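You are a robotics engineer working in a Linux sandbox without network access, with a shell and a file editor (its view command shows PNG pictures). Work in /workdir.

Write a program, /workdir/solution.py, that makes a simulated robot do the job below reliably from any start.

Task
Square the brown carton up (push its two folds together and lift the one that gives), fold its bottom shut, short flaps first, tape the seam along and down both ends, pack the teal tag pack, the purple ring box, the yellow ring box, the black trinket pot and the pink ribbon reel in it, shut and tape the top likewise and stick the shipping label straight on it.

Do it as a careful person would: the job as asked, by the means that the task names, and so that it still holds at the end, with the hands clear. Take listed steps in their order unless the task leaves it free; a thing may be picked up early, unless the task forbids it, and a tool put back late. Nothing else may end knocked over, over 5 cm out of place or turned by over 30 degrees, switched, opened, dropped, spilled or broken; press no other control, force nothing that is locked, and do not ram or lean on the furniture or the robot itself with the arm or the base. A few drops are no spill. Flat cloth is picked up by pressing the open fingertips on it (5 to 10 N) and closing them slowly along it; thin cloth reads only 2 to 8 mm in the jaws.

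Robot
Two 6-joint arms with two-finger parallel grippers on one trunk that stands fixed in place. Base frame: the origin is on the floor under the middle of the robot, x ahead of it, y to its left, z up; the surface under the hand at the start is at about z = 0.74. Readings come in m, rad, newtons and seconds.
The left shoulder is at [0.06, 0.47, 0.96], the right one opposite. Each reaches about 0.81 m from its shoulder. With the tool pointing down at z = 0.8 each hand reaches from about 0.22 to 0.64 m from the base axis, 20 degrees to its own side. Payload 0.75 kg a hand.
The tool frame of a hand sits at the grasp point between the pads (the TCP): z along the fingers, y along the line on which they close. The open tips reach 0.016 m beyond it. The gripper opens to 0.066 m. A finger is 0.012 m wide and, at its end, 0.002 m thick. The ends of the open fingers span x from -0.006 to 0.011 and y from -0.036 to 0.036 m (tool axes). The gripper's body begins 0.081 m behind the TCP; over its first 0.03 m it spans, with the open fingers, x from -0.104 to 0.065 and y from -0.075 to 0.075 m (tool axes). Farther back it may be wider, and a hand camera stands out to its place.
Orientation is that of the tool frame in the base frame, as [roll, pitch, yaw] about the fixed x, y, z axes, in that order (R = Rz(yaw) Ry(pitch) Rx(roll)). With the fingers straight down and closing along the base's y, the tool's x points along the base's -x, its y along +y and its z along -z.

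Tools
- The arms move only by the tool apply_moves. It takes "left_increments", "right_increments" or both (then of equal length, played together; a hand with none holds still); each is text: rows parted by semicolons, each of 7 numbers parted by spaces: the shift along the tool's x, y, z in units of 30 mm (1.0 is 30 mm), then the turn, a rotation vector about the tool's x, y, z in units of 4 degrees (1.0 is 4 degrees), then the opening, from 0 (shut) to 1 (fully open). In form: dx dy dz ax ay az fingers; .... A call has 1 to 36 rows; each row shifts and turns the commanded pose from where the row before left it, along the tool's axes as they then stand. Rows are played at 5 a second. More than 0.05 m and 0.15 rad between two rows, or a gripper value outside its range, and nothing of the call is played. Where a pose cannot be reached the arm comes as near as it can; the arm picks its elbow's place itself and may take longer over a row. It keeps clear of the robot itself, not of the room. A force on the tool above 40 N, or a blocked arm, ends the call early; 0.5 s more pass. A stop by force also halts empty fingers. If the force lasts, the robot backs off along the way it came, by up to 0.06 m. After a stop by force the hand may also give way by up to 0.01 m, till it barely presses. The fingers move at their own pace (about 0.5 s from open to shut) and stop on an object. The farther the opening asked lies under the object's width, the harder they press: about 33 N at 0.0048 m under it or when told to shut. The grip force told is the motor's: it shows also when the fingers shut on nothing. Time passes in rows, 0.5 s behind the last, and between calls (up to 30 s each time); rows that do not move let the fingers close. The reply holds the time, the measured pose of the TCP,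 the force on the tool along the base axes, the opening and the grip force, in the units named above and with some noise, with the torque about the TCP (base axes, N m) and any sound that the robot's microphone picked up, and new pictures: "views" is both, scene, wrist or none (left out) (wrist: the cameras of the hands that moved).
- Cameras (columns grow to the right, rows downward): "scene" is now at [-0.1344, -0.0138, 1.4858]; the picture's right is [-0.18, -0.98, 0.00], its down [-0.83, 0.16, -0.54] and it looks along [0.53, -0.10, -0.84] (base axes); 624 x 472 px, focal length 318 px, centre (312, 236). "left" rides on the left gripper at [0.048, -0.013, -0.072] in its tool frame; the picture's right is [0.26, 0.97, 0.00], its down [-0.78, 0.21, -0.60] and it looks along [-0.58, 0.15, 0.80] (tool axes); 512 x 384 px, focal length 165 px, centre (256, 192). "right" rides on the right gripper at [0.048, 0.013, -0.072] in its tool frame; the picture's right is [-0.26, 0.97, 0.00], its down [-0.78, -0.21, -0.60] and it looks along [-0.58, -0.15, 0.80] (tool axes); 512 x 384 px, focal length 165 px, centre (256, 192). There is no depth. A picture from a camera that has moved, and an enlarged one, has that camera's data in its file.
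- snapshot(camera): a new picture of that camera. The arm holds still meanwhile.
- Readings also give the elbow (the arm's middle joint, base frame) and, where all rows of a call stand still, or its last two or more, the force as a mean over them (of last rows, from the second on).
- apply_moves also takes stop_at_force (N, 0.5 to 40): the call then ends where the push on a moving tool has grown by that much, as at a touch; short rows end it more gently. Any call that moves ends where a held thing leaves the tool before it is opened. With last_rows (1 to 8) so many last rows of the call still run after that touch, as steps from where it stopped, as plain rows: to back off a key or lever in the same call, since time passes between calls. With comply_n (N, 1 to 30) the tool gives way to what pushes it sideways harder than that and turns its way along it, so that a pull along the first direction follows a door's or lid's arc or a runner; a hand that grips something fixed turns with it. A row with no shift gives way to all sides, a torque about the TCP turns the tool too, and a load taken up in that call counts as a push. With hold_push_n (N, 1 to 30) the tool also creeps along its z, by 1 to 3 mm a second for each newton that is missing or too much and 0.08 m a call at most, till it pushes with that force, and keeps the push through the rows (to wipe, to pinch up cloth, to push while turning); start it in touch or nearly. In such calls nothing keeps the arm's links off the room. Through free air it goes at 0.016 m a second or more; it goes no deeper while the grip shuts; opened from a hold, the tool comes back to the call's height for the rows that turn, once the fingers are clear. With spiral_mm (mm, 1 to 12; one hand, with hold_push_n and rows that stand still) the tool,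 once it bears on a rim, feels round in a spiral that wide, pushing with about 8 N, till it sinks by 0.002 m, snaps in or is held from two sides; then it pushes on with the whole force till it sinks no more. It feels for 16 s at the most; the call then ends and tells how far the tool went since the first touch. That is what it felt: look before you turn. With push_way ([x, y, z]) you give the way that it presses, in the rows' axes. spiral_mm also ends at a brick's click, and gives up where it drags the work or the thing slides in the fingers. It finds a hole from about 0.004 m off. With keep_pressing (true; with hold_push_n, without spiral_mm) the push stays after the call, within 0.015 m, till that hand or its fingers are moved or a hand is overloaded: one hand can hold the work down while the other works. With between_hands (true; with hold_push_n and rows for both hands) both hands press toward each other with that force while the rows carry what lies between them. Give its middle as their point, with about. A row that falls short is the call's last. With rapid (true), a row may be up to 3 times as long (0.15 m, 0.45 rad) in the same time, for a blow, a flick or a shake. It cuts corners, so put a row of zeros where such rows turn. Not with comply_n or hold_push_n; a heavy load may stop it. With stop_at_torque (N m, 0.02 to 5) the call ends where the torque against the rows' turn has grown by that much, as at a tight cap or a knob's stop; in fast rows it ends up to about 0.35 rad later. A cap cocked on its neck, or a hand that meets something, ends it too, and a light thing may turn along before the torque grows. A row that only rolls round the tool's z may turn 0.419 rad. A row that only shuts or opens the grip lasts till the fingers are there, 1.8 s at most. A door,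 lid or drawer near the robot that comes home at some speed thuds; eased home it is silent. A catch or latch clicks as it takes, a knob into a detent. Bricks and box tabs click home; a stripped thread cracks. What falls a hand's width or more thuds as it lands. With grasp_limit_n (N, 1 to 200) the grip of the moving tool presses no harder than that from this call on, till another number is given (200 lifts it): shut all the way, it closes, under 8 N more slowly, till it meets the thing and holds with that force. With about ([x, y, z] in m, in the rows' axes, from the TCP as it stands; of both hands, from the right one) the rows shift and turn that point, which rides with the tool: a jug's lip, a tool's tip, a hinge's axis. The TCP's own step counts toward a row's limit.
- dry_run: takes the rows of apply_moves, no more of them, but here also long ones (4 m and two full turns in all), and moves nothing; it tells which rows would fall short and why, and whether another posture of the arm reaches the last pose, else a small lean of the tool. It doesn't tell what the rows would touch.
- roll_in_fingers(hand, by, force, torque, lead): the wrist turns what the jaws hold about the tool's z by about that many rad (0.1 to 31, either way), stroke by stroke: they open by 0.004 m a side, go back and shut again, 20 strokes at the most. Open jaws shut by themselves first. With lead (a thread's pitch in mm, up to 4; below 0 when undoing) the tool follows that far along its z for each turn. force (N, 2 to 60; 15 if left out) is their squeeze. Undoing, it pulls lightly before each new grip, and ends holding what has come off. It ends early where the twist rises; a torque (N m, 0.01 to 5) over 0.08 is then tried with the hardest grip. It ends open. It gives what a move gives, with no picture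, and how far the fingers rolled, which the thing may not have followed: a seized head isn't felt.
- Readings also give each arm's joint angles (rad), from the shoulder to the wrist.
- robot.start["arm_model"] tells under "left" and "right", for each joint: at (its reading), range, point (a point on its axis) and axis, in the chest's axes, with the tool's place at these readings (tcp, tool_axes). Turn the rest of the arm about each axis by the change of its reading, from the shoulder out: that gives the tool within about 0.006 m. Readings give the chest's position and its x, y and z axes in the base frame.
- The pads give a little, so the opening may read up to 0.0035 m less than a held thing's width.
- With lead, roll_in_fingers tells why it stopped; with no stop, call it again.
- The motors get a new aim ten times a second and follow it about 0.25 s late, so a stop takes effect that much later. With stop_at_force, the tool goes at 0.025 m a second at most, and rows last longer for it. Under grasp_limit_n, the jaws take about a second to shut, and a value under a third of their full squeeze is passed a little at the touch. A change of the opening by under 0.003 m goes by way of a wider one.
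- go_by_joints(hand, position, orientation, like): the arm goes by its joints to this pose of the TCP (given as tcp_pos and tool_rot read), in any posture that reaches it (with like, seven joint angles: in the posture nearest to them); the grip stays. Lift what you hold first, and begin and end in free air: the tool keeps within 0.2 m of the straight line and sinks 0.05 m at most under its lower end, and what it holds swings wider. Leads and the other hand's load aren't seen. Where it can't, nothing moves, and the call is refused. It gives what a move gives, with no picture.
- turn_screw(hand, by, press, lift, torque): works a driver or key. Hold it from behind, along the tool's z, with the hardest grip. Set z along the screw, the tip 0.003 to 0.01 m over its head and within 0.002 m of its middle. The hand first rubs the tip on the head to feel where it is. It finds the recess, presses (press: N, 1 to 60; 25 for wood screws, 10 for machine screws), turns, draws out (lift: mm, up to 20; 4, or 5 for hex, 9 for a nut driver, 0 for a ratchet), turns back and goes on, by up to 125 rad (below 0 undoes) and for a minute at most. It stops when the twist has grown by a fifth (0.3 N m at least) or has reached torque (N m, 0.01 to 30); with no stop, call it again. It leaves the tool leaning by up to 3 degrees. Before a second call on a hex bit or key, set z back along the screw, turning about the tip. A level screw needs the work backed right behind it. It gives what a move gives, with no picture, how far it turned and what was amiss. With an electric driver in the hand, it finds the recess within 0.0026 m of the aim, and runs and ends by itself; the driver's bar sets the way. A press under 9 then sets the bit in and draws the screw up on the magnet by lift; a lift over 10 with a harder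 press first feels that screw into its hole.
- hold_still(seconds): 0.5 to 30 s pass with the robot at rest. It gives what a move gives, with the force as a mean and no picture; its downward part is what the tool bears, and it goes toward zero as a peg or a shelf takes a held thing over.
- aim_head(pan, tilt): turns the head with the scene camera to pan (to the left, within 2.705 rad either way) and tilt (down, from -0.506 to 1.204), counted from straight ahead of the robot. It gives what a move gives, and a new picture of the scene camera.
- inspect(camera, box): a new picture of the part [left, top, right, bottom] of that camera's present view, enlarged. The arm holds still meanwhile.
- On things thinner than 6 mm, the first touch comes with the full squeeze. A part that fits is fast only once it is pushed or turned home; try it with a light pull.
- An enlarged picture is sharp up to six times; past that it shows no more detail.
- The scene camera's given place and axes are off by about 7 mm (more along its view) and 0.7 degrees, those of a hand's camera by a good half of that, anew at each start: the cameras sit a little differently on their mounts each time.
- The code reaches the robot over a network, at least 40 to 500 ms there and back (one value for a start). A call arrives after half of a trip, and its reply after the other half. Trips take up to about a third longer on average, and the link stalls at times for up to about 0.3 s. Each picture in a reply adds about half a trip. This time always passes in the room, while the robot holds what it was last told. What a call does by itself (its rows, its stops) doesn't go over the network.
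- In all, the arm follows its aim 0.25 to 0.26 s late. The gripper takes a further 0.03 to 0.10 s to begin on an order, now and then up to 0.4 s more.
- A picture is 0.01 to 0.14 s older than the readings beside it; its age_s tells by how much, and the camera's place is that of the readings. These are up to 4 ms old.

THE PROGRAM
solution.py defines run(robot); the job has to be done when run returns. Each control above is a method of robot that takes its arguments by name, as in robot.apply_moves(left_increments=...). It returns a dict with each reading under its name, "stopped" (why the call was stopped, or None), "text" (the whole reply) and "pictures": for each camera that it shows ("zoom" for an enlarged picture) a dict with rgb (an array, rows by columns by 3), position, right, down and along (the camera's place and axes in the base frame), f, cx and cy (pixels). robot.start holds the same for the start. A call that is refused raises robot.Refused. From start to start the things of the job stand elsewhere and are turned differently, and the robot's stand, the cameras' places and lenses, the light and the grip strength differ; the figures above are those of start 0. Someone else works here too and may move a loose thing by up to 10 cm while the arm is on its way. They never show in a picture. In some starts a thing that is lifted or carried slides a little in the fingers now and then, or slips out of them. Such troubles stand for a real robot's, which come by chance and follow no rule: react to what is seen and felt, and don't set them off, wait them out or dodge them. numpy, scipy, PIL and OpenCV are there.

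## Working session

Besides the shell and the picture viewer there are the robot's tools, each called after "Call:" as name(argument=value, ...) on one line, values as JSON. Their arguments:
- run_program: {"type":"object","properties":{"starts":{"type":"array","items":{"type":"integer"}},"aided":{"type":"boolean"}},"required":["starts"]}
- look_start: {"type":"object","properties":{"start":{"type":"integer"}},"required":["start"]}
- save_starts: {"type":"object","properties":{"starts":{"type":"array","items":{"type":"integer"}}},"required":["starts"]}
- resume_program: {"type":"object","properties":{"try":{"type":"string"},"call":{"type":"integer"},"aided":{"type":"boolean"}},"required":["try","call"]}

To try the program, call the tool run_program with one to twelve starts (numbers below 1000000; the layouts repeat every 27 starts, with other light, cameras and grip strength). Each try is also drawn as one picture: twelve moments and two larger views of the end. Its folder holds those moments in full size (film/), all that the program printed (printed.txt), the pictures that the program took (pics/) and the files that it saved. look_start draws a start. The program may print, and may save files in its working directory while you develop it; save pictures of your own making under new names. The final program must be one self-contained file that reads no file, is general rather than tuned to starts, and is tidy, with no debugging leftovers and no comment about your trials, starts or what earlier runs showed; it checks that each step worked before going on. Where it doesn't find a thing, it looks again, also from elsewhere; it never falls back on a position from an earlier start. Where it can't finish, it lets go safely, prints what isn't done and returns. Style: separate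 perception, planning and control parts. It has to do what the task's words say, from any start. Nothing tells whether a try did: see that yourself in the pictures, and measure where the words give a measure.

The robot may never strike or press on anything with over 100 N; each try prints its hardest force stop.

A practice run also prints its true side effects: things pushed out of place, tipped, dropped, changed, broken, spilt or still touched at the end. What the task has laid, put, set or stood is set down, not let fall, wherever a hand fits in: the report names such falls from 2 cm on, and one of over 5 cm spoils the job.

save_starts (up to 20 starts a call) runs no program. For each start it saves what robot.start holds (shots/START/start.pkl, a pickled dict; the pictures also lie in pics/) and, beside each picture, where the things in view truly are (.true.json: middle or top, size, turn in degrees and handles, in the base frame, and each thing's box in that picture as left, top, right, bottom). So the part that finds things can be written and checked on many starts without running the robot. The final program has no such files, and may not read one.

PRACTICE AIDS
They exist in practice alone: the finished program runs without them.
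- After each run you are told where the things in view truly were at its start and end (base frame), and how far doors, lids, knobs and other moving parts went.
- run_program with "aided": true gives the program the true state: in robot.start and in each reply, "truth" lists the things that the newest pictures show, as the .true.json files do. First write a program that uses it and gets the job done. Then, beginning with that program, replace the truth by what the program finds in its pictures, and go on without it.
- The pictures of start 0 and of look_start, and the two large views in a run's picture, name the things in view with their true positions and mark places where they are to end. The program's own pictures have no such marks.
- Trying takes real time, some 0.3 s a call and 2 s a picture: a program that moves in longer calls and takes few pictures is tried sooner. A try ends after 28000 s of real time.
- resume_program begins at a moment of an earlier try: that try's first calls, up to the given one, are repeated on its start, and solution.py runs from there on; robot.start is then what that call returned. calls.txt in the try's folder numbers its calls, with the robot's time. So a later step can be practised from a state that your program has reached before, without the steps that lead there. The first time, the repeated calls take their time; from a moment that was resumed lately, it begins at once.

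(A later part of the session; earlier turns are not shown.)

```bash
cd /workdir && cat src/b_control.py; cat src/z_dev.py
```

```text
# ======================================================================================
# Control: absolute moves on top of the robot's incremental rows
# ======================================================================================

OPEN, SHUT = 0.066, 0.0


class Arm:
    """One arm's state: where it is meant to be and what its motors were last told."""

    PLAY = vec(0.005, 0.011, 0.0085, 0.004, 0.0035, 0.006)  # how far each joint trails, by friction
    STIFFNESS = vec(80, 250, 250, 50, 80, 30)  # N m / rad
    PUSH_STEP = 4.0  # N a row

    def __init__(self, hand, reading):
        self.hand, self.model = hand, ARMS[hand]
        self.offsets = np.zeros(6)  # true joint angles less their readings
        self.lead = np.zeros(6)
        self.push = np.zeros(3)  # the force that the tool is to exert
        self.strain = np.zeros(6)  # what the joints are told beyond their place for that force
        self.opening = OPEN
        self.carry()
        self.read(reading)
        self.anchor(1.0, self.joints)

    def carry(self, weight=0.0, centre=(0, 0, 0), contact=(0, 0, 0)):
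        """Tell what is held: its weight, and where it has its centre and touches the work (tool frame)."""
        self.weight, self.centre, self.contact = weight, centre, contact

    def read(self, reading):
        self.read_joints = self.model.from_reading(reading[self.hand + '_joint angles'])
        self.width = reading[self.hand + '_gripper_width']
        self.force = np.array(reading[self.hand + '_ft_force'])  # DEV

    @property
    def joints(self):
        return self.read_joints + self.offsets

    @property
    def pose(self):
        return self.model.tool(self.joints)

    @property
    def aim(self):
        return self.model.tool(self.posture)

    @property
    def lag(self):
        """How far the tool stands from where it is meant to be."""
        return self.pose.gap(self.aim)[0]

    def nearest(self, pose):
        """The posture for the pose that the joints have the shortest way to, or None."""
        return min((q for q in self.model.postures(pose) if self.model.margin(q) > 0),
                   key=lambda q: np.abs(q - self.posture).sum(), default=None)

    def anchor(self, share, posture=None):
        """Take it that the present command stands for a posture this much nearer to the measured one."""
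        posture = self.posture if posture is None else posture
        self.posture = self.model.solve(self.model.tool(posture).toward(self.pose, share), self.joints)
        if self.posture is None:
            self.posture = self.joints
        self.command = self.model.tool(self.told(self.posture))

    def told(self, posture):
        """The joint angles that the motors have to be told for a posture."""
        return posture - self.offsets + self.lead + self.strain

    def halt(self):
        """Take it that the motors are told to stay where they are, as after a stop."""
        self.lead, self.strain, self.push = np.zeros(6), np.zeros(6), np.zeros(3)
        self.anchor(1.0)

    def set_offsets(self, offsets):
        self.posture, self.offsets = self.posture + offsets - self.offsets, offsets

    def plan(self, poses):
        """The postures along the poses; raises where one is out of reach.

        Where the wrist comes nearly straight, the joints go evenly from the posture before to the one after.
        """
        postures, skipped = [self.posture], 0
        for k, pose in enumerate(poses):
            last = postures[-1]
            q = self.model.solve(pose, last)
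            if q is not None and abs(q[4]) < self.model.STRAIGHT and k < len(poses) - 1:
                skipped += 1
                continue
            if q is None or self.model.margin(q) < min(0, self.model.margin(self.posture)):
                raise Trouble('the %s hand cannot reach %s' % (self.hand, pose))
            postures += [last + (q - last) * (i + 1) / (skipped + 1) for i in range(skipped + 1)]
            skipped = 0
        return postures[1:]

    def route(self, points):
        """The legs (see ArmModel.legs) through poses or postures; raises where one is out of reach."""
        legs = [(self.posture, False)]
        for goal in self.model.chain(points) if isinstance(points[0], Pose) else points:
            if goal is None or self.model.margin(goal) < min(0, self.model.margin(self.posture)):
                raise Trouble('the %s hand cannot reach %s' % (self.hand, points[-1]))
            legs += self.model.legs(legs[-1][0], goal)
        return legs[1:]

    def row(self, posture, opening, push):
        """The increment that takes the arm to the posture, each joint led by its play."""
        self.lead = np.clip(self.lead + 8 * (posture - self.posture), -self.PLAY, self.PLAY)
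        change = push - self.push
        self.push = self.push + change * min(1.0, self.PUSH_STEP / max(np.linalg.norm(change), 1e-9))
        self.strain = sum(self.model.torques(posture, force, point) / self.STIFFNESS
                          for force, point in ((self.push, self.contact), (self.weight * Z, self.centre)))
        step = self.command.inv() @ self.model.tool(self.told(posture))
        shift, angle = Pose().gap(step)
        step = Pose().toward(step, 1 / max(1, shift / 0.049, angle / 0.147))
        self.posture, self.command, self.opening = posture, self.command @ step, opening
        values = [*(step.p / 0.03), *(rotvec(step.R) / rad(4)), np.clip(opening / OPEN, 0, 1)]
        return ' '.join('%.4f' % v for v in values)


class Driver:
    """Plays paths of true, absolute tool poses with one or both arms. A move that is stopped raises Trouble."""

    ROW_TIME, MAX_ROWS = 0.2, 36
    JOINT_STEP = 0.18  # rad; the most that a joint turns in a row
    ASTRAY = 0.07  # m; no contact holds a hand that far from its aim

    def __init__(self, robot):
        self.robot = robot
        self.arms = {hand: Arm(hand, robot.start) for hand in HANDS}
        self.left, self.right = self.arms['left'], self.arms['right']
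        self.heard = ''  # the sounds of the last move
        self.reading = robot.start  # DEV

    def call(self, name, **arguments):
        try:
            reply = getattr(self.robot, name)(**arguments)
        except self.robot.Refused as refusal:
            raise Trouble('%s was refused: %s' % (name, refusal))
        if 'left_joint angles' in reply:
            self.reading = reply  # DEV
            for arm in self.arms.values():
                arm.read(reply)
        return reply

    def play(self, paths, free=(), **options):
        """Play {hand: [(posture, opening, push), ...]}, one a row.

        The hands in `free` touch nothing at the end, so their miss there corrects later commands.
        """
        easing = max((math.ceil(np.linalg.norm(self.arms[hand].push) / Arm.PUSH_STEP) for hand in free), default=0)
        paths = {hand: [(self.arms[hand].posture, self.arms[hand].opening, path[0][2])] * easing + path
                 for hand, path in paths.items()}
        count = max(max(len(path), math.ceil(np.linalg.norm(path[-1][2] - self.arms[hand].push) / Arm.PUSH_STEP))
                    for hand, path in paths.items())
        self.heard = ''
        for first in range(0, count, self.MAX_ROWS):
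            rows = range(first, min(count, first + self.MAX_ROWS))
            texts = {hand + '_increments': '; '.join(self.arms[hand].row(*path[min(k, len(path) - 1)]) for k in rows)
                     for hand, path in paths.items()}
            reply = self.call('apply_moves', views='none', **texts, **options)
            self.heard += ''.join(line for line in reply['text'].splitlines() if line.startswith('heard'))
            astray = 'out of reach' in reply['text'] or any(self.arms[hand].lag > self.ASTRAY for hand in paths)
            if astray or reply['stopped']: print('  ASTRAY #%d' % DEV['n'], rows, {h: (self.arms[h].posture.round(2), self.arms[h].joints.round(2), self.arms[h].pose.p.round(3), self.arms[h].force) for h in paths}, [l for l in reply['text'].splitlines() if 'reach' in l], [f.name + str(f.lineno) for f in __import__('traceback').extract_stack()[-5:-1]])  # DEV
            if reply['stopped'] or astray:
                for hand in paths:
                    self.arms[hand].halt()
                raise Trouble('a move ended early: %s' % (reply['stopped'] or 'the arm did not follow'))
        for hand in free:
            arm = self.arms[hand]
            if arm.lag > 0.018: print('  MISS', hand, round(arm.lag, 3), arm.aim.p, arm.pose.p)  # DEV
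            arm.anchor(0.6 if arm.lag < 0.02 else 1.0)

    def move(self, goals, speed=0.12, spin=0.55, rest=0, push=None, **options):
        """Move the hands in step along straight legs: {hand: pose or [pose or (pose, opening), ...]}."""
        legs = {}
        for hand, points in goals.items():
            opening, legs[hand] = self.arms[hand].opening, []
            for point in points if isinstance(points, list) else [points]:
                pose, opening = point if isinstance(point, tuple) else (point, opening)
                legs[hand].append((pose, opening))
        steps = {hand: [] for hand in goals}
        last = {hand: self.arms[hand].aim for hand in goals}
        for k in range(max(len(leg) for leg in legs.values())):
            now = {hand: leg[min(k, len(leg) - 1)] for hand, leg in legs.items()}
            gaps = [last[hand].gap(pose) for hand, (pose, _) in now.items()]
            rows = max(1, *(math.ceil(max(d / speed, a / spin) / self.ROW_TIME - 1e-6) for d, a in gaps))
            for hand, (pose, opening) in now.items():
                steps[hand] += [(last[hand].toward(pose, (i + 1) / rows), opening) for i in range(rows)]
                last[hand] = pose
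        plans = {hand: [self.arms[hand].posture, *self.arms[hand].plan([pose for pose, _ in path])] for hand, path in steps.items()}
        swings = np.max([np.abs(np.diff(plan, axis=0)).max(1) for plan in plans.values()], 0)
        shares = [(k, (i + 1) / parts) for k, parts in enumerate(1 + (swings // self.JOINT_STEP).astype(int)) for i in range(parts)]
        self.play({hand: [(plan[k] + (plan[k + 1] - plan[k]) * share, steps[hand][k][1], (push or {}).get(hand, np.zeros(3)))
                          for k, share in shares + shares[-1:] * rest] for hand, plan in plans.items()}, **options)

    def go(self, goals, **options):
        """Like move, for paths that end in free air."""
        self.move(goals, free=tuple(goals), **options)

    def grip(self, hand, width, **options):
        arm = self.arms[hand]
        self.play({hand: [(arm.posture, width, arm.push)]}, **options)
        return arm.width

    def glide(self, goals, speed=0.17, spin=0.55, opening=None):
        """Go through free air along straight lines in joint space: {hand: pose, posture or a list of them}."""
        routes = {hand: self.arms[hand].route(points if isinstance(points, list) else [points]) for hand, points in goals.items()}
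        while any(routes.values()):
            paths = {}
            for hand, route in routes.items():
                arm = self.arms[hand]
                if route and route[0][1]:
                    self.swing(hand, route.pop(0)[0])
                width = arm.opening if opening is None else opening[hand] if isinstance(opening, dict) else opening
                q = arm.posture
                while route and not route[0][1]:
                    stop = route.pop(0)[0]
                    fine = [arm.model.tool(q + (stop - q) * s) for s in np.linspace(0, 1, 21)]
                    seconds = 20 * max(max(d / speed, a / spin) for d, a in map(Pose.gap, fine, fine[1:]))
                    rows = max(1, math.ceil(max(seconds, np.abs(stop - q).max() / (2 * spin)) / self.ROW_TIME))
                    paths.setdefault(hand, []).extend((q + (stop - q) * (i + 1) / rows, width, np.zeros(3)) for i in range(rows))
                    q = stop
            self.play(paths, free=tuple(paths))

    def swing(self, hand, posture):
        """Go to a posture by the robot's own joint move, which unlike rows can take the wrist through the straight."""
        arm = self.arms[hand]
        joints = arm.told(posture)
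        pose = arm.model.tool(joints)
        reply = self.call('go_by_joints', hand=hand, position=pose.p.tolist(), like=arm.model.to_reading(joints),
                          orientation=Rotation.from_matrix(pose.R).as_euler('xyz').tolist())
        if reply['stopped']:
            arm.halt()
            raise Trouble('a move ended early: %s' % reply['stopped'])
        arm.anchor(1.0)
# ---- development helpers (not part of the final program) ----
import pickle, base64, time, re
KEYS = set()
np.set_printoptions(precision=4, suppress=True, linewidth=200)
TRUTH = {}; LAST = {}; DEV = dict(n=0, step=0, k=0, pics=True)
def T(name): return TRUTH.get(name)
def angs():
    return ' '.join('%s=%d' % (''.join(w[0] for w in t['name'].split()[2:]), round(t['now'])) for t in TRUTH.values() if 'now' in t and (abs(t['now']) >= 2 or 'wall' in t['name']))
class Counting:
    def __init__(self, robot):
        self._r = robot; self.start = robot.start; self.Refused = robot.Refused
        self.note(robot.start)
    def note(self, r):
        if r.get('truth') is not None:
            TRUTH.clear(); TRUTH.update({t['name']: t for t in r['truth']}); LAST.update(TRUTH)
    def __getattr__(self, name):
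        f = getattr(self._r, name)
        def g(**k):
            DEV['n'] += 1
            r = f(**k); self.note(r)
            for l in r.get('text', '').split('\n'):
                if l.startswith('heard') and l.replace('rip', '').strip('heard:, '): print('  #%d %s' % (DEV['n'], l))
                key = re.sub(r'[-\d.]+', '', l)[:28]
                if key not in KEYS: KEYS.add(key); print('  TEXT #%d %s' % (DEV['n'], l[:300]))
            return r
        return g
def plain(x):
    if isinstance(x, Picture): return ('OBJ', 'Picture', plain({**vars(x), 'rgb': np.zeros(x.rgb.shape[:2] + (0,))}))
    if isinstance(x, (Pose, Carton, Places, Calibration, Roller)): return ('OBJ', type(x).__name__, plain(part(x, 'driver', 'eyes', 'arm')))
    if isinstance(x, dict): return {k: plain(v) for k, v in x.items()}
    if isinstance(x, (list, tuple)): return type(x)(plain(v) for v in x)
    return x
def unplain(x):
    if isinstance(x, tuple) and len(x) == 3 and isinstance(x[0], str) and x[0] == 'OBJ':
        o = object.__new__(globals()[x[1]]); vars(o).update(unplain(x[2])); return o
    if isinstance(x, tuple) and len(x) == 3 and isinstance(x[0], str) and x[0] == 'Pose': return Pose(x[1], x[2])
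    if isinstance(x, dict): return {k: unplain(v) for k, v in x.items()}
    if isinstance(x, (list, tuple)): return type(x)(unplain(v) for v in x)
    return x
def part(o, *skip): return {k: v for k, v in vars(o).items() if k not in skip}
class Halt(Exception): pass
LIMIT = dict(troubles=99, seen=0)
def mark(self, tag=''):
    d = self.driver
    if not tag and LIMIT['seen'] >= LIMIT['troubles']: raise Halt()
    st = dict(dev=DEV, job=part(self, 'driver', 'eyes'), eyes=part(self.eyes, 'driver'), arms={h: part(a, 'model') for h, a in d.arms.items()},
              reading={k: v for k, v in d.reading.items() if k != 'pictures'})
    pickle.dump(plain(st), open('ck_%04d%s.pkl' % (DEV['n'], tag), 'wb'))
    print('== step %d call %d t %.0f %s' % (DEV['step'], DEV['n'], d.reading['time'], tag))
def restore(job, st):
    st = unplain(st); DEV.update(st['dev'])
    for k, v in st['job'].items(): setattr(job, k, v)
    if job.label is not None and job.label.p[2] < 0.8: job.label = job.label.shifted(FEEDER_HEIGHT * Z)
    vars(job.eyes).update(st['eyes']); job.driver.reading = st['reading']
    if job.roller: job.roller.driver, job.roller.eyes, job.roller.arm = job.driver, job.eyes, job.driver.right
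    for h, a in st['arms'].items(): vars(job.driver.arms[h]).update(a)
    return st
def begin(robot):
    c = Counting(robot)
    if RESUME is None: JOB[:] = [Job(c)]; return JOB[0]
    st = pickle.loads(base64.b64decode(RESUME)); c.start = st['reading']; c.note(st['reading'])
    job = Job(c); restore(job, st); JOB[:] = [job]; return job
def carry_on(job, last=99, troubles=2):
    LIMIT['troubles'] = troubles if not os.path.exists('/workdir/lib.py') or os.getcwd() != '/workdir' else 99
    try: carry_on_(job, last)
    except Halt: print('NOT DONE: halted in step', DEV['step']); job.mark('end')
def carry_on_(job, last):
    steps = job.steps()
    while DEV['step'] < min(last + 1, len(steps)):
        name, step, rounds = steps[DEV['step']]
        if not job.persist(step, rounds): print('NOT DONE', name); break
        DEV['step'] += 1
    else: print('ALL DONE')
    job.mark('end')
    if DEV['step'] == len(steps): job.withdraw()
def show(self, tag, hands=HANDS):
    d = self.driver
    print('  [%s]' % tag, ' | '.join('%s e%s F%s w%.1f' % (h[0], ((d.arms[h].pose.p - d.arms[h].aim.p) * 1000).round(0), d.arms[h].force.round(0), d.arms[h].width * 1000) for h in hands), angs())
def told(self, c, q):
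    err = ''
    for n, k in (('brown carton', 0), ('brown carton back wall', 1)):
        if T(n):
            s = 1 - 2 * k; p = c.walls.at(s * HALF_WIDTH * heading(rad(c.shear)) + s * CARD / 2 * Y)
            err = 'err %s' % ((p - T(n)['centre']) * 1000).round(0); break
    print('  SEE %s %.3f %.3f %.0f sh%.0f fl %s q%.2f |' % (c.stance, c.x, c.y, deg(c.yaw), c.shear, np.round(c.values[4:]).astype(int), q), err, angs())
def told_roll(self, gun, force, seen):
    d = self.driver; M = Pose(gun.p, turn(Z, bearing(gun.R[:, 2]) + math.pi / 2)); G = d.right.pose @ seen; g = truegun(G); h = seen.inv()
    mm = lambda v: (np.asarray(v) * 1000).round().astype(int)
    lean = lambda F: deg(math.atan2(*(M.R.T @ F.R[:, 0])[[0, 2]] * (1, -1)))
    print('   roll %s l%.0f f%s e%s' % (mm(JOB[0].carton.mouth.local(gun.p))[::2], lean(gun), (M.R.T @ force)[::2].round(1), mm(M.local(G.p))), g and 'true%s l%.0f' % (mm(M.local(g.p)), lean(g)),
          'give%s trim%s a%.0f q%.2f w%.1f' % (mm(M.R.T @ d.right.pose.R @ self.give), mm(self.trim), deg(math.atan2(-h.R[2, 2], h.R[0, 2])), self.quality, d.right.width * 1000), d.heard[7:])
def note_tape(picture, name, rgb, blue, aside, taped):
    if not DEV['pics']: return
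    keep(picture, 't%04d' % DEV['n']); cv2.imwrite('t%04d_%s.png' % (DEV['n'], name[:4].strip()), cv2.resize(rgb.clip(0, 255).astype(np.uint8), None, fx=3, fy=3)[..., ::-1])
    row = taped.mean(1) > 0.5
    print('  tape', name, (blue[aside < 0.011].mean(0) - np.median(blue[aside > 0.042]))[::8 if name == 'seam' else 3].round(2), 'across', np.flatnonzero(row)[[0, -1]] * 2 - 60 if row.any() else None)
def snap(self, tag):
    if not DEV['pics']: return
    self.show(tag)
    for cam in HANDS: keep(self.eyes.look(cam), 'l%04d_%s' % (DEV['n'], cam))
    keep(self.eyes.zoom(self.carton.mouth.p, 0.13), 'l%04d_scene' % DEV['n']); print('  ', T('shipping label'), 'L', self.driver.left.pose.p)
    pickle.dump(plain({h: a.pose for h, a in self.driver.arms.items()}), open('l%04d.pkl' % DEV['n'], 'wb'))
Job.snap = snap
Job.fetching = lambda self, poses: None
Job.mark, Job.show, Job.told, Roller.told_roll = mark, show, told, told_roll
JOB = []
def note(m, text='', quiet=False):
    if DEV['pics']:
        DEV['k'] += 1; cv2.imwrite('v%04d_%d.jpg' % (DEV['n'], DEV['k']), overlay(m, text=text)[..., ::-1])
        if not quiet: keep(m.picture, 'p%04d' % DEV['n'])
def note_thing(t, F, q, s):
    o = T(t.name) or T('red ' + t.name); c = F.at(GUN_LYING.at(-0.142, 0.051, 0)) if t is GUN else F.p
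    print('  %s %s %.0f q%.2f c%.2f' % (t.name.split()[0], F.p.round(3), deg(F.yaw), q, s), 'err %s' % ((c - o['centre'])[:2] * 1000).round() if o else '')
def keep(pic, name):
    pickle.dump((cv2.imencode('.png', pic.rgb)[1], pic.pose.p, pic.pose.R, pic.f, pic.centre, pic.gains), open('%s.pic' % name, 'wb')); return pic
def loadpic(path):
    rgb, p, R, *rest = pickle.load(open(path, 'rb')); return Picture(rgb if rgb.ndim == 3 else cv2.imdecode(rgb, 1), Pose(p, R), *rest)
def truegun(guess):
    """true gun frame (origin roller centre) from truth"""
    t = T('red tape gun')
    if t is None: return None
    c = np.array(t['centre']); h = np.array(t['handles'][0])
    def res(w):
        R = Rotation.from_rotvec(w).as_matrix() @ guess.R
        return [*((R @ vec(-0.093, -0.018, 0) - (h - c)) / 0.0005), (deg(math.acos(np.clip(R[2, 2], -1, 1))) - t['tilt']) / 0.3,
                deg(wrap(bearing(R[:, 0]) - rad(t['yaw']))) * math.hypot(R[0, 0], R[1, 0]) / 0.3, *(w * 2)]
    s = optimize.least_squares(res, np.zeros(3) + 1e-3)
    R = Rotation.from_rotvec(s.x).as_matrix() @ guess.R
    return Pose(c - R @ vec(-0.142, 0.051, 0), R)
def chk(hand, poses, q=None):
    A = ARMS[hand]; out = []
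    for P in poses:
        q = A.solve(P, q)
        out.append(None if q is None else (np.degrees(q).round(0), round(A.margin(q), 2)))
    return out
def overlay(m, name=None, text=''):
    im = m.picture.rgb.copy()
    un = ~m.edges.known[0]; im[un] = im[un] * vec(.7, .7, 1)
    pts, tg, w = m.view(m.values); px = m.picture.pixels(pts)
    for p, k in zip(px, w):
        if k > 0 and abs(p).max() < 5000: cv2.circle(im, (int(p[0]), int(p[1])), 1, (0, 255, 0), -1)
    cv2.putText(im, '%.2f %.0f %s' % (m.quality, m.score, text), (5, im.shape[0] - 8), 0, 0.7, (255, 255, 255), 2)
    if name: cv2.imwrite(name, im[..., ::-1])
    return im
import builtins, os
def print(*a, **k):
    text = ' '.join(map(str, a)).replace('np.float64', '')
    if text.startswith(('Trying again', 'The tape has gaps')): LIMIT['seen'] += 1
    if os.path.exists('/workdir/lib.py') and os.getcwd() == '/workdir': return builtins.print(text)
    with open('log.txt', 'a') as f: f.write(text + '\n')
    if text.startswith(('NOT DONE', 'ALL DONE', 'Not done')): builtins.print(text)

def trace(*names, rows=4):
    """log the truth every few rows of the contact moves in these Job methods"""
    def wrap_method(name):
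        f = getattr(Job, name)
        def g(self, *a, **k):
            d = self.driver; play, call = d.play, d.call
            def play2(paths, free=(), **o):
                if free: return play(paths, free, **o)
                def call2(n, **kk):
                    r = call(n, **kk); c = T('brown carton') or T('brown carton back wall') or {}
                    self.show('%s #%d' % (name[:6], DEV['n']), list(paths)); print('       ', c.get('centre'), c.get('yaw'), c.get('tilt')); return r
                d.MAX_ROWS, d.call = rows, call2
                try: return play(paths, free, **o)
                finally: del d.MAX_ROWS, d.call
            d.play = play2
            try: return f(self, *a, **k)
            finally: del d.play
        setattr(Job, name, g)
    for name in names: wrap_method(name)
```

```bash
cd /workdir && cat src/m_plan.py; cat dry.py; cat tmp/rep.py
```

```text
# ======================================================================================
# Planning: where the hands have to be (angles in degrees)
# ======================================================================================

SIDE = {'left': 1, 'right': -1}
TIP = 0.016  # from the TCP to the finger tips
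MIRROR = {'right': vec(1, 1, 1, 1, 1, 1), 'left': vec(-1, 1, 1, -1, 1, -1)}
BASE_PLATE = Figure.block(vec(-0.3, -1, 0.5), vec(0.178, 1, 0.833))
PARKED = vec(-0.25, -0.70, 2.25, 0, 1.5, -0.25)
SURVEY = [vec(0.70, 0.30, 1.55, 0.0, 1.05, 0.15), vec(0.90, 0.35, 1.60, -0.83, 1.40, -0.05),
          vec(1.28, 0.08, 1.95, -0.80, 1.35, 0.72), vec(1.33, -0.10, 2.10, -0.90, 1.12, 2.30),
          vec(0.55, -0.22, 2.36, -0.80, 0.45, 0.90), vec(-0.07, -0.62, 2.44, 0.78, 1.10, -0.30)]


def leaning(lean, toward, roll):
    """Tool axes with the fingers leaning from straight down toward a bearing; unrolled, they close in that plane."""
    way = heading(rad(toward))
    fingers = way * sin(lean) - Z * cos(lean)
    return tool_axes(fingers, turn(fingers, rad(roll)) @ (way * cos(lean) + Z * sin(lean)))


def tip_at(point, axes, x=0.0025, y=0.0):
    """The tool pose that puts the spot (x, y) of the finger tips at the point."""
    return Pose(point - axes @ vec(x, y, TIP), axes)


def lowest_at(point, axes, opening=SHUT):
    """The tool pose that puts the lowest edge of the finger tips at the point."""
    return Pose(point - axes @ lowest_spot(axes, opening), axes)


def lowest_spot(axes, opening=SHUT):
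    corners = np.array([(x, side * (opening / 2 + 0.002), TIP) for x in (-0.006, 0.008) for side in (-1, 1)])
    heights = corners @ axes[2]
    return corners[heights < heights.min() + 0.001].mean(0)


def hand_outline(opening):
    """Points on the fingers, the rail and the two cameras, in the tool's frame."""
    fingers = [(x * (0.008 + 0.021 * t), side * (opening / 2 + thick * (0.002 + 0.024 * t)), TIP - 0.068 * t)
               for t in np.linspace(0, 1, 8) for x in (-1, 0, 1) for side in (-1, 1) for thick in (0, 1)]
    blocks = (((-0.025, 0.025), (-0.076, 0.076), (-0.1, -0.075)), ((-0.12, -0.07), (-0.021, 0.021), (-0.135, -0.093)),
              ((0.04, 0.062), (-0.022, 0.022), (-0.097, -0.072)))
    lattices = [np.meshgrid(*(np.linspace(low, high, 2 + int((high - low) / 0.014)) for low, high in block)) for block in blocks]
    return np.concatenate([fingers, *(np.stack(lattice, -1).reshape(-1, 3) for lattice in lattices)])


def roomiest(hand, options, obstacles, opening, poses_for):
    """The first option whose poses the hand takes with room to spare, and a merit of 1; failing that, the best one and less."""
    model, outline = ARMS[hand], hand_outline(opening)

    def merit(poses):
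        return min(1, model.best_ease(poses) / 0.08, obstacles.distance(np.concatenate([pose.at(outline) for pose in poses])) / 0.01)

    return max(((option, merit(poses_for(*option))) for option in options), key=lambda result: result[1])


class Places:
    """Where the work is done: clear of the board on the left, yet in reach of the left hand."""

    def __init__(self, board):
        edge = min(board.at(BOARD_HALF * (a, b, 0))[1] for a in (-1, 1) for b in (-1, 1))
        self.stretch = np.interp(edge, (-0.054, -0.005), (1.4, 0))  # how much the left hand's spots have to come toward it
        self.flat = level(0.445 - 0.006 * self.stretch, min(-0.06, edge - 0.145 + 0.003 * self.stretch), rad(-90))
        self.slide = vec(0.445 + np.clip(edge - 0.035, -0.05, 0) - self.flat.p[0], min(0, edge - 0.205 - self.flat.p[1]), 0)  # gives the left hand room to lean over
        self.closing = {stance: level(x, min(-0.10, edge - 0.097), 0) for stance, x in (('upended', 0.365), ('on end', 0.375), ('upright', 0.385))}
        self.shearing = self.closing['upended'].shifted(0.045 * X)
        self.relays = [level(x, min(-0.02, edge - 0.05), 0) for x in (0.32, 0.39)]
        self.spare = [level(*board.at(x, y, 0)[:2], 0, TABLE + BOARD_HEIGHT) for x in (-0.06, 0, 0.06) for y in (-0.085, -0.03, 0.03, 0.085)]
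        self.packing = level(0.365, self.relays[0].p[1] - 0.237, 0)

    def is_laid_out(self, sheet):
        """Whether the lying carton has its middle and its right fold at the work place."""
        return all(np.linalg.norm(sheet.at(x * X) - self.flat.at(x * X)) < reach for x, reach in ((0, 0.02), (0.26, 0.025)))

    def gun_shift(self, gun):
        """How far the tape gun has to be moved to let the right hand work at the right fold."""
        fold = self.flat.at(0.3, -0.015, 0)
        return next((-aside * Y for aside in (0, 0.03) if np.linalg.norm(gun.p - aside * Y - fold) > 0.105), -0.05 * Y)


# ---- The lying carton. `sheet` is its place: x toward the right fold, y toward the top flaps. ----

def drag_spot(x):
    """A spot on the upper face."""
    return vec(x, 0, np.interp(x, (-0.1, -0.06, 0.11), (0.0072, 0.0085, 0.012)))


def drag_pose(sheet, hand, x, lean, up=0.0):
    return lowest_at(sheet.at(drag_spot(x)) + up * Z, leaning(lean, -60 * SIDE[hand], -90 * (hand == 'left')))


def drag_holds(start, goal, obstacles):
    """For each hand that can drag the carton from the start to the goal, where and with what lean it does."""
    holds = {}
    for hand, spots, leans in (('left', (-0.06, -0.08, -0.095), (28, 36, 44, 22)), ('right', (0.11,), (15, 25, 35))):
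        hold, merit = roomiest(hand, itertools.product(spots, leans), obstacles, SHUT,
                               lambda x, lean: [drag_pose(sheet, hand, x, lean, up) for sheet in (start, goal) for up in (0.12, 0)])
        if merit > 0.65:
            holds[hand] = hold
    return holds


WALL_PINS = [(-0.025, 0.008, 48), (-0.035, 0.008, 48), (-0.095, 0.004, 36), (-0.095, -0.003, 30)]  # x, y and lean


def wall_pin(sheet, x, y, lean, up=0.0):
    """The left hand on the upper left wall."""
    return sheet @ lowest_at(drag_spot(x) + vec(0, y, up), leaning(lean, 25, -90), 0.04)


def flap_scoop(sheet, radius, angle=0, up=0.0, x=0.015):
    """The right hand's lower finger under the upper left flap, on an arc about its crease."""
    return sheet @ tip_at(vec(x, -0.045 - radius * cos(angle), 0.006 + radius * sin(angle) + up), leaning(45, 102, 0), y=-OPEN / 2)


def flap_pin(sheet, y, up):
    """The left hand on the lower flap, under the bent one."""
    return sheet @ lowest_at(vec(-0.04, y, 0.003 + up), leaning(40, 60, -90))


def fold_scoop(sheet, radius, angle=0, up=0.0, lean=None):
    """The right hand's lower finger under the right fold, on an arc about the crease that it hinges on."""
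    axes = leaning(min(55, 32 + angle / 2) if lean is None else lean, 180, 0)
    return sheet @ tip_at(vec(0.11 + radius * cos(angle), -0.04, 0.003 + radius * sin(angle) + up), axes, y=-OPEN / 2)


def left_fold_push(sheet, shear, gap=0.0, up=0.0):
    """The left hand's shut fingers against the left fold, leaning away as the wall comes up."""
    share = np.interp(shear, (30, 60), (0, 1))
    return sheet @ lowest_at(vec(-0.112 - gap, -0.015, 0.002 + up), turn(X, rad(12 - 10 * share)) @ leaning(14 + 21 * share, 0, -90))


def right_fold_push(sheet, shear, gap=0.0):
    """The right hand's fingers against the right fold, reaching a little below it."""
    axes = leaning(max(0, 10 - shear / 6), 180, 90)
    fold = vec(0.113 + 2 * HALF_WIDTH * cos(shear) + gap, -0.015, 0.005 + 2 * HALF_WIDTH * sin(shear))
    return sheet @ Pose(fold - axes @ vec(0.0144, 0, -0.002), axes)


def tipped(carton, tilt):
    """The mouth of the lying carton when it's tilted up about its far edge."""
    return carton.mouth.turned(carton.place.R[:, 0], -rad(tilt), carton.place.at(0, 0.12, 0))


def raising(carton, place):
    """The mouth's frames on the way from lying to hanging 0.03 m over the place."""
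    frames, start = [], carton.walls.p
    for share in np.linspace(0.2, 1, 5):
        mouth = tipped(carton, 15 + 75 * share).turned(Z, wrap(place.yaw - carton.walls.yaw) * math.sin(1.2 * share) / math.sin(1.2))
        middle = start + (place.p - start) * vec(share, share ** 3, 0) - 0.02 * math.sin(math.pi * share) * Y
        frames.append(mouth.shifted((middle - mouth.at(-MOUTH.p)) * (1, 1, 0) + min(0.03, 0.05 * share) * Z))
    return frames


# ---- The standing carton. `mouth` is its frame amid the upper creases. ----

def flap_grip(carton, hand, splay, lean=None):
    """The hand pinching its side's long flap, which is splayed outward; the fingers lean as much or as given."""
    side = SIDE[hand]
    slant, along = (0, 0) if hand == 'right' else (0, -0.04) if carton.stance == 'upright' else (12, -0.02)
    flap, back = (vec(0, side * sin(angle), cos(angle)) for angle in (splay, splay if lean is None else lean))
    crease = side * (HALF_WIDTH * heading(rad(carton.shear)) + CARD / 2 * Y) + along * X
    return carton.mouth @ Pose(crease + 0.046 * flap, tool_axes(X * sin(slant) - back * cos(slant), np.cross(back, X)))


def short_flap_push(mouth, hand, angle, face, lean, out=0.0, up=0.0):
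    """Shut finger tips on the near (left hand) or the far short flap; face is 1 for its outside, -1 for its inside."""
    end = -SIDE[hand]
    past = np.interp(angle, (20, 60, 90), (0.017, 0.003, 0.001)) if face > 0 else 0  # so that the finger's side meets the flap's middle
    spot = vec(end * (0.111 + out - 0.055 * sin(angle) + face * 0.005 * cos(angle)), end * past,
               up + 0.055 * cos(angle) + face * 0.005 * sin(angle))
    return mouth @ tip_at(spot, tool_axes(vec(0, end * sin(lean), -cos(lean)), -end * X), x=0.001)


def long_flap_push(mouth, hand, angle, out=0.0, up=0.0):
    """Open finger tips on the outside of the hand's long flap."""
    side = SIDE[hand]
    spot = vec(0, side * (0.0755 + out - 0.058 * sin(angle) + 0.004 * cos(angle)), up + 0.058 * cos(angle) + 0.004 * sin(angle))
    return mouth @ tip_at(spot, leaning(np.interp(angle, (55, 90), (70, 52)), -90 * side, -90), x=0.004)


def wedge(mouth, up):
    """The right hand between the edges of the short flaps, in the half that the left flap doesn't cover."""
    return mouth @ tip_at(vec(0, -0.035, up), leaning(10, 90, 90))


def straddle(mouth, up):
    """The left hand with a finger on each long flap, near the robot's end."""
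    return mouth @ lowest_at(vec(-0.075, 0, 0.005 + up), leaning(45, -45, -90), OPEN)


def top_pin(mouth, up):
    """The left hand on the left flap, beside the tape."""
    return mouth @ lowest_at(vec(0.05, 0.045, 0.004 + up), leaning(58, -90, -90), OPEN)


def far_end_view(mouth):
    """The right hand behind the carton, its camera facing the far end."""
    return mouth @ Pose((0.17, -0.05, 0.035), leaning(20, 45, 180))


def clasp(middle, hand, pitch, gap=0.0, lean=60):
    """Open finger tips on a long wall, turned about the line through both hands."""
    side = SIDE[hand]
    return middle @ tip_at(side * (0.0785 + gap) * Y, leaning(lean, -90 * side, -90), x=0.008).turned(Y, rad(pitch), 0 * Z)


# ---- The tape gun ----

GUN_WEIGHT, GUN_CENTRE = 5.0, vec(-0.125, 0.045, 0)
GUN_CREEP = 0.007  # how far it slides forward in the fingers between being lifted and laid down


def gun_pick(gun):
    """The right arm's posture for gripping the lying gun's handle, with the big camera over the handle's end."""
    model = ARMS['right']
    options = []
    for slope, askew in itertools.product(range(52, 72), (0, 2, -2)):
        grip = Pose((-0.188, 0.033, 0.003), turn(Z, rad(askew)) @ tool_axes(vec(cos(slope), 0, -sin(slope)), -Y))
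        options += [(min(model.margin(q), 0.5) - 0.002 * slope - 0.08 * abs(askew) + 0.05 * (q[4] > 0), q)
                    for q in model.postures(gun @ GUN_LYING @ grip) if model.margin(q) > 0]
    if not options:
        raise Trouble('the tape gun is out of reach')
    return max(options, key=lambda option: option[0])[1]


def gun_fetch(gun, home, obstacles):
    """How the right hand takes the fallen gun by the handle's end, lets it hang and lays it on its plate at home.

    The gun pivots in the fingers meanwhile. Returns the first posture and the poses, of which the second is the grip.
    """
    model, end = ARMS['right'], HANDLE_MIDDLE - 0.015 * X
    across, obstacles = unit(gun.R[:, 1] * (1, 1, 0)), obstacles + GUN_WHOLE.placed(gun)
    spot = np.maximum(gun.at(end), (-1, -1, TABLE + 0.022))
    out = (gun.at(end * Y) - model.shoulder) * (1, 1, 0)
    top = vec(*(model.shoulder + unit(out) * np.clip(np.linalg.norm(out), 0.3, 0.48))[:2], TABLE + 0.3)

    def laying(goal, slope, side):
        point = goal.turned(goal.R[:, 1], rad(slope), goal.at(0.005, 0, -0.029)).at(end) - min(0.07, 0.002 * slope) * goal.R[:, 0]
        return Pose(point, turn(goal.R[:, 1], -rad(min(35, slope))) @ tool_axes(-Z, side * goal.R[:, 1]))

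    options = []
    for side, lean in itertools.product((1, -1), range(-50, 51, 10)):
        hanging = Pose(top, tool_axes(-Z, side * across))
        grip = Pose(spot, turn(across, rad(lean)) @ hanging.R)
        points = grip.at(hand_outline(OPEN))
        room = min(obstacles.distance(points), points[:, 2].min() - TABLE + 0.005)
        rise = [Pose(spot + (top - spot) * (1 - cos(a), 1 - cos(a), sin(a)), grip.toward(hanging, a / 90).R) for a in (15, 30, 50, 70, 90)]
        for askew, about in itertools.product((0, 25, -25), (-math.pi, math.pi)) if room > 0.003 else []:
            goal = home.turned(Z, rad(askew)) @ GUN_LYING
            yaw, ready = about + wrap(bearing(goal.R[:, 1]) - bearing(across) - about), laying(goal, 95, side).shifted(0.03 * Z)
            swing = [Pose(top + (vec(min(0.52, ready.p[0]), ready.p[1], top[2]) - top) * share, turn(Z, yaw * share) @ hanging.R)
                     for share in np.linspace(0.125, 1, 8)]
            poses = [grip.backed(0.08), grip, *rise, *swing, ready, *(laying(goal, slope, side) for slope in (95, 80, 65, 50, 35, 20, 8, 0))]
            if model.reaches(poses):
                postures = model.chain(poses)
                bend = min(0.3, *(abs(q[4]) for q in postures))
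                options.append((min(room, 0.01) + 0.05 * bend - 0.0001 * (abs(lean) + 3 * abs(askew) + 5 * abs(yaw)), postures[0], poses))
    if not options:
        raise Trouble('the tape gun lies out of reach')
    return max(options, key=lambda option: option[0])[1:]


def gun_pose(mouth, x, z, lean):
    """The gun over the seam with its roller at (x, z), its handle leaning from upright toward the robot."""
    forward, axis = vec(sin(lean), 0, -cos(lean)), -Y
    return mouth @ Pose((x, 0, z), np.column_stack([forward, np.cross(axis, forward), axis]))


def gun_ready(mouth):
    """Where the gun waits, over and to the right of the carton."""
    return gun_pose(mouth, 0.08, 0.06, 20).shifted(-0.17 * Y)


# A strip's course, as (x, z, lean): the roller presses at each spot on a face, and goes round the corners in the air.
UP_FAR_END = [(0.1245, z, 3) for z in (-0.048, -0.03, -0.012)]
ROUND_FAR_CORNER = [(0.129, -0.006, 10), (0.128, 0.024, 17), (0.101, 0.023, 17)]
ALONG_SEAM = [(x, 0.0155, np.interp(x, (-0.105, -0.02, 0.04, 0.1), (50, 32, 21, 16)))
              for x in (0.102, 0.064, 0.026, -0.012, -0.05, -0.076, -0.1)]
ROUND_NEAR_CORNER = [(-0.11, 0.022, 51), (-0.134, 0.016, 54), (-0.13, -0.011, 56)]
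DOWN_NEAR_END = [(-0.1245, z, 56) for z in (-0.012, -0.03, -0.048)]


def gun_room(mouth):
    """The room (rad) that the right arm's joints have at the far end, where it has to reach farthest."""
    return ARMS['right'].best_ease([gun_pose(mouth, *spot) @ GUN_HELD.inv() for spot in UP_FAR_END + ROUND_FAR_CORNER])


# ---- The goods ----

# In the carton: x, y, and the tilt toward the end wall that keeps the gripper's body inside.
SLOTS = {'teal tag pack': (0.0, 0.027, 0), 'purple ring box': (-0.058, 0.038, 9), 'yellow ring box': (-0.054, -0.041, 6),
         'black trinket pot': (0.058, 0.038, 9), 'pink ribbon reel': (0.042, -0.042, 4)}


def nip(frame, good, lean):
    """The hand on a good, leaning toward the frame's y, with the big camera on the upper side."""
    height = max(good.height - 0.016, 0.008 + 0.008 * sin(abs(lean)))
    return frame @ tip_at(height * Z, leaning(abs(lean), math.copysign(90, lean), -90), x=0.001)


def over(grip, distance):
    """Where the hand comes from for a grip: from straight above, or along its fingers if they lean much."""
    return grip.backed(distance) if grip.R[2, 2] > -cos(20) else grip.shifted(distance * Z)


def transfer(grip, way):
    """The left hand's poses from over its grip to the end of a way down."""
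    return [over(grip, 0.09).toward(way[0], share) for share in np.linspace(0, 1, 8)] + way[1:]


def best_pick(hand, good, frame, ways, obstacles, least_room=0.003):
    """The roomiest grip on the good from which the hand can go on by one of {lean: poses}: (grip, poses), or None."""
    model, outline, options = ARMS[hand], hand_outline(good.opening), []
    for lean, way in ways.items():
        for angle in good.turns if model.reaches(way) else []:
            grip = nip(frame.turned(Z, rad(angle)), good, lean)
            poses = [over(grip, distance) for distance in (0.09, 0.06, 0.04, 0.02, 0)]
            points = np.concatenate([pose.at(outline) for pose in poses])
            room = min(obstacles.distance(points), points[:, 2].min() - TABLE + 0.005) if model.reaches(poses) else 0
            if room > least_room and (hand == 'right' or model.reaches(poses + transfer(grip, way))):
                options.append((min(room, 0.014) - 0.0001 * abs(lean) - 0.002 * grip.gap(way[-1])[1], grip, way))
    return max(options, key=lambda option: option[0])[1:] if options else None


def good_pin(frame, good, up=0.0):
    """The left hand's finger tips side by side on the good's top."""
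    return lowest_at(frame.p + (good.height + up) * Z, leaning(17, -90, -90), 0.016)


def slide_goal(good, frame, ways, obstacles, floor):
    """The nearest place that the good can be slid to, for the left hand to take it from there, or None."""
    outline = hand_outline(0.016)
    for distance, toward in itertools.product((0.02, 0.035, 0.05, 0.07), range(0, 360, 20)):
        course = [frame.shifted(share * distance * heading(rad(toward))) for share in (0, 0.5, 1)]
        pins = [good_pin(place, good, up) for place in course for up in (0.06, 0)]
        body = np.concatenate([good.body.placed(place).lines[:, 0] for place in course[1:]])
        if (obstacles.distance(np.concatenate([body, *(pin.at(outline) for pin in pins)])) > 0.006
                and all(floor(point) == floor(frame.p) for point in body) and ARMS['left'].reaches(pins)
                and best_pick('left', good, course[-1], ways, obstacles, 0.007)):
            return course[-1]
    return None


def ways_down(good, spot, obstacles):
    """For each lean with which the left hand has room to set the good on the spot, its poses on the way down."""
    if obstacles.distance(good.body.placed(spot).lines[:, 0]) < 0.015:
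        return {}
    ways = {lean: [over(nip(spot, good, lean), distance) for distance in (0.09, 0.02, 0)] for lean in (-17, -25, -38, -50)}
    return {lean: way for lean, way in ways.items() if obstacles.distance(way[-1].at(hand_outline(OPEN))) > 0.003}


def way_into(carton, good, lean):
    """The right hand's poses from over the carton down to the good's slot in it."""
    x, y, tilt = SLOTS[good.name]
    slot = carton.place @ Pose((x, y, 0.011 + 0.025 * sin(tilt)), turn(Y, -np.sign(x) * rad(tilt)))
    rise = carton.place.R @ vec(-0.2 * np.sign(x), -0.08 * np.sign(y), 1)
    return [nip(slot, good, lean).shifted(up * rise) for up in (0.18, 0.06, 0.03, 0)]


# ---- The label. Its frame is amid its face, with x along it; it bends at each third of its length. ----

LABEL_SPOT = Pose((0, 0.028, CARD))  # from the mouth
LABEL_BITE = 0.013


def label_nip(label, back=0.0, up=0.0, tilt=20):
    """The left hand's fingers over and under the label's near edge, coming from the left."""
    axes = leaning(90 - tilt, 0, 0)
    return label @ tip_at(vec(LABEL_BITE - LABEL_LENGTH / 2 - back, 0, up), turn(axes[:, 1], -rad(38)) @ axes, x=0.001)


def label_held(label, droop, tilt=20, up=0.0):
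    """The left hand holding the label so that its far edge is in place and its free part slopes down to that."""
    free, held = 2 * LABEL_LENGTH / 3, LABEL_LENGTH / 3 - LABEL_BITE
    return label_nip(label, free * (cos(droop) - 1) + held * (cos(tilt) - 1), free * sin(droop) + held * sin(tilt) + up, tilt)


def label_press(label, x, up=0.0):
    """The right hand's finger tips side by side across the label."""
    return label @ lowest_at(vec(x, 0, up), leaning(12, 0, -90))


"""offline kinematic run of the Job with stubbed eyes; prints the tightest clearances per action"""
from lib import *
import json,glob,sys,inspect
def layout(s):
    T={}
    for f in glob.glob('/workdir/shots/%d/pics/*.true.json'%s):
        t=json.load(open(f)); t=t if isinstance(t,list) else t.get('things',t); T.update({o['name']:o for o in t})
    for f in glob.glob('/workdir/runs/066_start%d/truth.pkl'%s): T.update(pickle.load(open(f,'rb')))
    L={}; o=T.get('black work board',dict(centre=[.452,.112],yaw=-90)); L['board']=level(*o['centre'][:2],rad(o['yaw']))
    edge=min(L['board'].at(BOARD_HALF*(a,b,0))[1] for a in (-1,1) for b in (-1,1)); L['edge']=edge
    o=T['shipping label']; L['label']=level(*o['centre'][:2],rad(o['yaw']+90),.815)
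    o=T.get('red tape gun'); L['gun']=level(*o['centre'][:2],rad(o['yaw']))@Pose(vec(.142,-.051,0)+HUB) if o else level(*{3:(.501,-.495),5:(.52,-.423),7:(.578,-.412),8:(.501,-.419),9:(.551,-.433),13:(.527,-.517)}.get(s,(.52,edge-.52)),0)
    yaw=rad(T['brown carton inside']['yaw']); c=vec(*T['brown carton']['centre']) if 'brown carton' in T else vec(*T['brown carton back wall']['centre'])-.15*heading(yaw)
    L['carton']=Carton('lying',*c[:2],yaw,2)
    L['goods']={g.name:level(*T[g.name]['centre'][:2],rad(T[g.name]['yaw']+90),.748) for g in GOODS}
    return L
CARDF=Figure(panels=[(vec(.61,-.4,.74),vec(.15,0,.26),.7*Y)])
class FakeRobot:
    Refused=RuntimeError
    start={'left_joint angles':[0.916,0.349,0,1.272,0,1.541,0.915],'right_joint angles':[0.726,0.199,0,1.442,0,1.52,0.721],'left_gripper_width':.066,'right_gripper_width':.066,'left_ft_force':[0,0,0],'right_ft_force':[0,0,0],'time':0}
def outline(op):
    w=np.array([[a,b,z] for a in (-.03,.03) for b in (-.03,.03) for z in (-.15,-.19,-.23)]); return np.r_[hand_outline(op),w]
def part_of(p): return 'finger' if p[2]>-.06 else 'wrist' if p[2]<-.14 else 'd405' if p[0]<-.06 else 'cube' if p[0]>.035 else 'rail'
def near(F,P):
    corner,a,b=F.panels.transpose(1,0,2); off=P[:,None]-corner
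    for side in (a,b): off=off-side*np.clip((off*side).sum(2)/(side*side).sum(1),0,1)[...,None]
    d=np.linalg.norm(off,axis=2).min(1); return d.min(),d.argmin()
def dry(L,last=99,first=0,limit=.012,verbose=False):
    g=globals(); job=Job(FakeRobot()); d=job.driver; W={}; clock=[0]
    job.board,job.places,job.label,job.gun,job.goods,job.carton=L['board'],Places(L['board']),L['label'],L['gun'],dict(L['goods']),L['carton']
    def rec(action,key,v,lim,info=''):
        if v<lim and v<W.get((action,key),(9,))[0]: W[action,key]=(v,info)
    def play(paths,free=(),**o):
        st=[f for f in inspect.stack(0) if f.filename.endswith('p_job.py') or f.filename.endswith('n_gun.py')]; names=[f.function for f in st]
        action='/'.join(n for n in names[::-1] if n not in ('persist','<lambda>','seal','square_up','pack','turn_over','open_top','close','roll','press','lay','fly','<genexpr>','shape'))+':%s'%job.carton.stance[:4]
        gliding=inspect.stack(0)[1].function in ('glide','swing'); n=max(map(len,paths.values())); clock[0]+=.2*n+1
        held=[f.frame.f_locals.get('good') for f in st if f.function in ('take','move_good','put_in','slide_good')]
        obs={'goods':sum([x.body.placed(job.goods[x.name]) for x in GOODS if x.name in job.goods and x not in held],Figure.block(vec(5,5,5),vec(6,6,6))),'feeder':FEEDER.placed(job.label),'card':Figure(panels=[(vec(.62,L['gun'].p[1]+.09,.74),vec(.15,0,.26),.42*Y)]),'plate':BASE_PLATE}
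        if job.roller is None and not set(names)&{'take_gun','put_gun_back'}: obs['gun']=GUN.figure.placed(job.gun)
        if gliding: obs['carton']=job.carton.figure
        for k in range(n):
            for h,p in paths.items():
                a=d.arms[h]; a.posture,a.opening,a.push=p[min(k,len(p)-1)]; a.read_joints=a.posture.copy(); a.width=.022 if job.roller is not None or 'take_gun' in names else a.opening
            O={h:outline(a.opening) for h,a in d.arms.items()}; P={h:a.aim.at(O[h]) for h,a in d.arms.items()}
            for h in paths:
                q=d.arms[h].posture; M=ARMS[h]
                rec(action,h[0]+' joint',M.margin(q),.08,np.degrees(q).round()); rec(action,h[0]+' span',.606-np.linalg.norm(M.links(q)[1]-M.shoulder),.012)
                if not gliding: rec(action,h[0]+' q4',abs(q[4]),.2)
                for nme,F in obs.items():
                    v,i=near(F,P[h]); rec(action,h[0]+' '+nme,v,limit,part_of(O[h][i])+' line%d'%st[0].lineno)
                m=O[h][:,2]<-.06; rec(action,h[0]+' table',P[h][m,2].min()-TABLE,limit)
                if h=='right' and job.roller is not None:
                    G=GUN_FIGURE.placed(d.right.aim@job.roller.hold); pts=G.points(G.stations(.015))
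                    for nme,F in obs.items(): rec(action,'GUN '+nme,near(F,pts)[0],limit,'line%d k%d/%d %s'%(st[0].lineno,k,n,pts[near(F,pts)[1]].round(3)))
            if job.roller is not None:
                G=GUN_FIGURE.placed(d.right.aim@job.roller.hold); pts=G.points(G.stations(.015))
                rec(action,'GUN left',spatial.distance.cdist(pts,P['left']).min(),2*limit,'line%d'%st[0].lineno)
            rec(action,'hands',spatial.distance.cdist(P['left'],P['right']).min(),limit,'line%d'%st[0].lineno)
        d.heard='heard: rip, snap' if 'lay' in names else ''
        if not gliding:
            F=job.carton.figure; pts=F.points(F.stations(.015))
            for nme in ('goods','feeder','card','gun'):
                if nme in obs and 'shape' not in names: rec(action,'CARTON '+nme,near(obs[nme],pts)[0],limit)
    def swing(h,q): rec('swing '+h,'q4',0,1,np.degrees(q).round()); a=d.arms[h]; play({h:[(a.posture+(q-a.posture)*s,a.opening,0*Z) for s in np.linspace(0,1,6)]})
    d.play=play; d.swing=swing; d.call=lambda *a,**k:None
    job.snap=job.mark=job.show=job.told=job.check_pinch=job.check_grip=lambda *a,**k:None
    job.eyes.zoom=job.eyes.look=job.eyes.refit=lambda *a,**k:None
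    def fc(p,gs,*a): clock[0]+=4; return gs[0],1.
    import lib; Roller.told_roll=lambda *a:None
    ns=Job.seal.__globals__; ns.update(find_carton=fc,carton_now=lambda p,c:c,tape_share=lambda *a:1,gun_in_hand=lambda p,t:(GUN_HELD,1.),print=lambda *a,**k:(verbose or str(a[0]).startswith(('Try','With','  slide'))) and sys.stdout.write(' '.join(map(str,a))+'\n'))
    def tf(s,p,c,r,floor=None):
        if s is not LABEL: return (job.gun if s is GUN else job.goods[s.name]),1.
        if np.linalg.norm(c-job.label.p)<.02: return job.label,float(d.left.opening>0)
        return job.carton.mouth@LABEL_SPOT,float(job.pressed)
    Thing.find=tf; Good.is_at=lambda *a:True
    for a in d.arms.values(): a.posture=a.read_joints=PARKED*MIRROR[a.hand]
    if first>=6: job.carton=Carton('upright',0,0,0,90,-55,-30,-55,-35).at(job.places.packing)
    if first>=11: job.goods={}
    if first>=12: job.carton=Carton('upright',0,0,0,90,90,90,90,90).at(job.places.closing['upright'])
    for name,step,rounds in job.steps()[max(2,first):last+1]:
        if not job.persist(step,min(rounds,9)): print('NOT DONE',name); break
    return W,clock[0],job
def report(starts,**k):
    A={}
    for s in starts:
        L=layout(s) if isinstance(s,int) else s; s=L.get('name',s); W,t,_=dry(L,**k); print(s,'edge %.3f t %.0f'%(L['edge'],t))
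        for key,(v,i) in W.items(): A.setdefault(key,[]).append((v,s,i))
    for key,l in A.items():
        l.sort(key=lambda x:x[0]); print(*key,'%.3f'%l[0][0],l[0][2],'starts',[x[1] for x in l])
def moved(L,dy,dx=0,name=None):
    L=dict(L); v=vec(dx,dy,0); L['board']=L['board'].shifted(v); L['goods']={k:f.shifted(v) for k,f in L['goods'].items()}; L['edge']+=dy; L['gun']=L['gun'].shifted(dy*Y); L['label']=L['label'].shifted(dy*Y); L['carton']=L['carton'].but(y=L['carton'].y+dy); L['name']=name; return L
EXTRA={}
import sys; sys.path.insert(0,'/workdir')
from dry import *
a=sys.argv[1:]; first,last=map(int,a[0].split('-')) if '-' in a[0] else (0,int(a[0])); report([EXTRA[int(x)]() if int(x) in EXTRA else int(x) for x in a[1:]],last=last,first=first)
```

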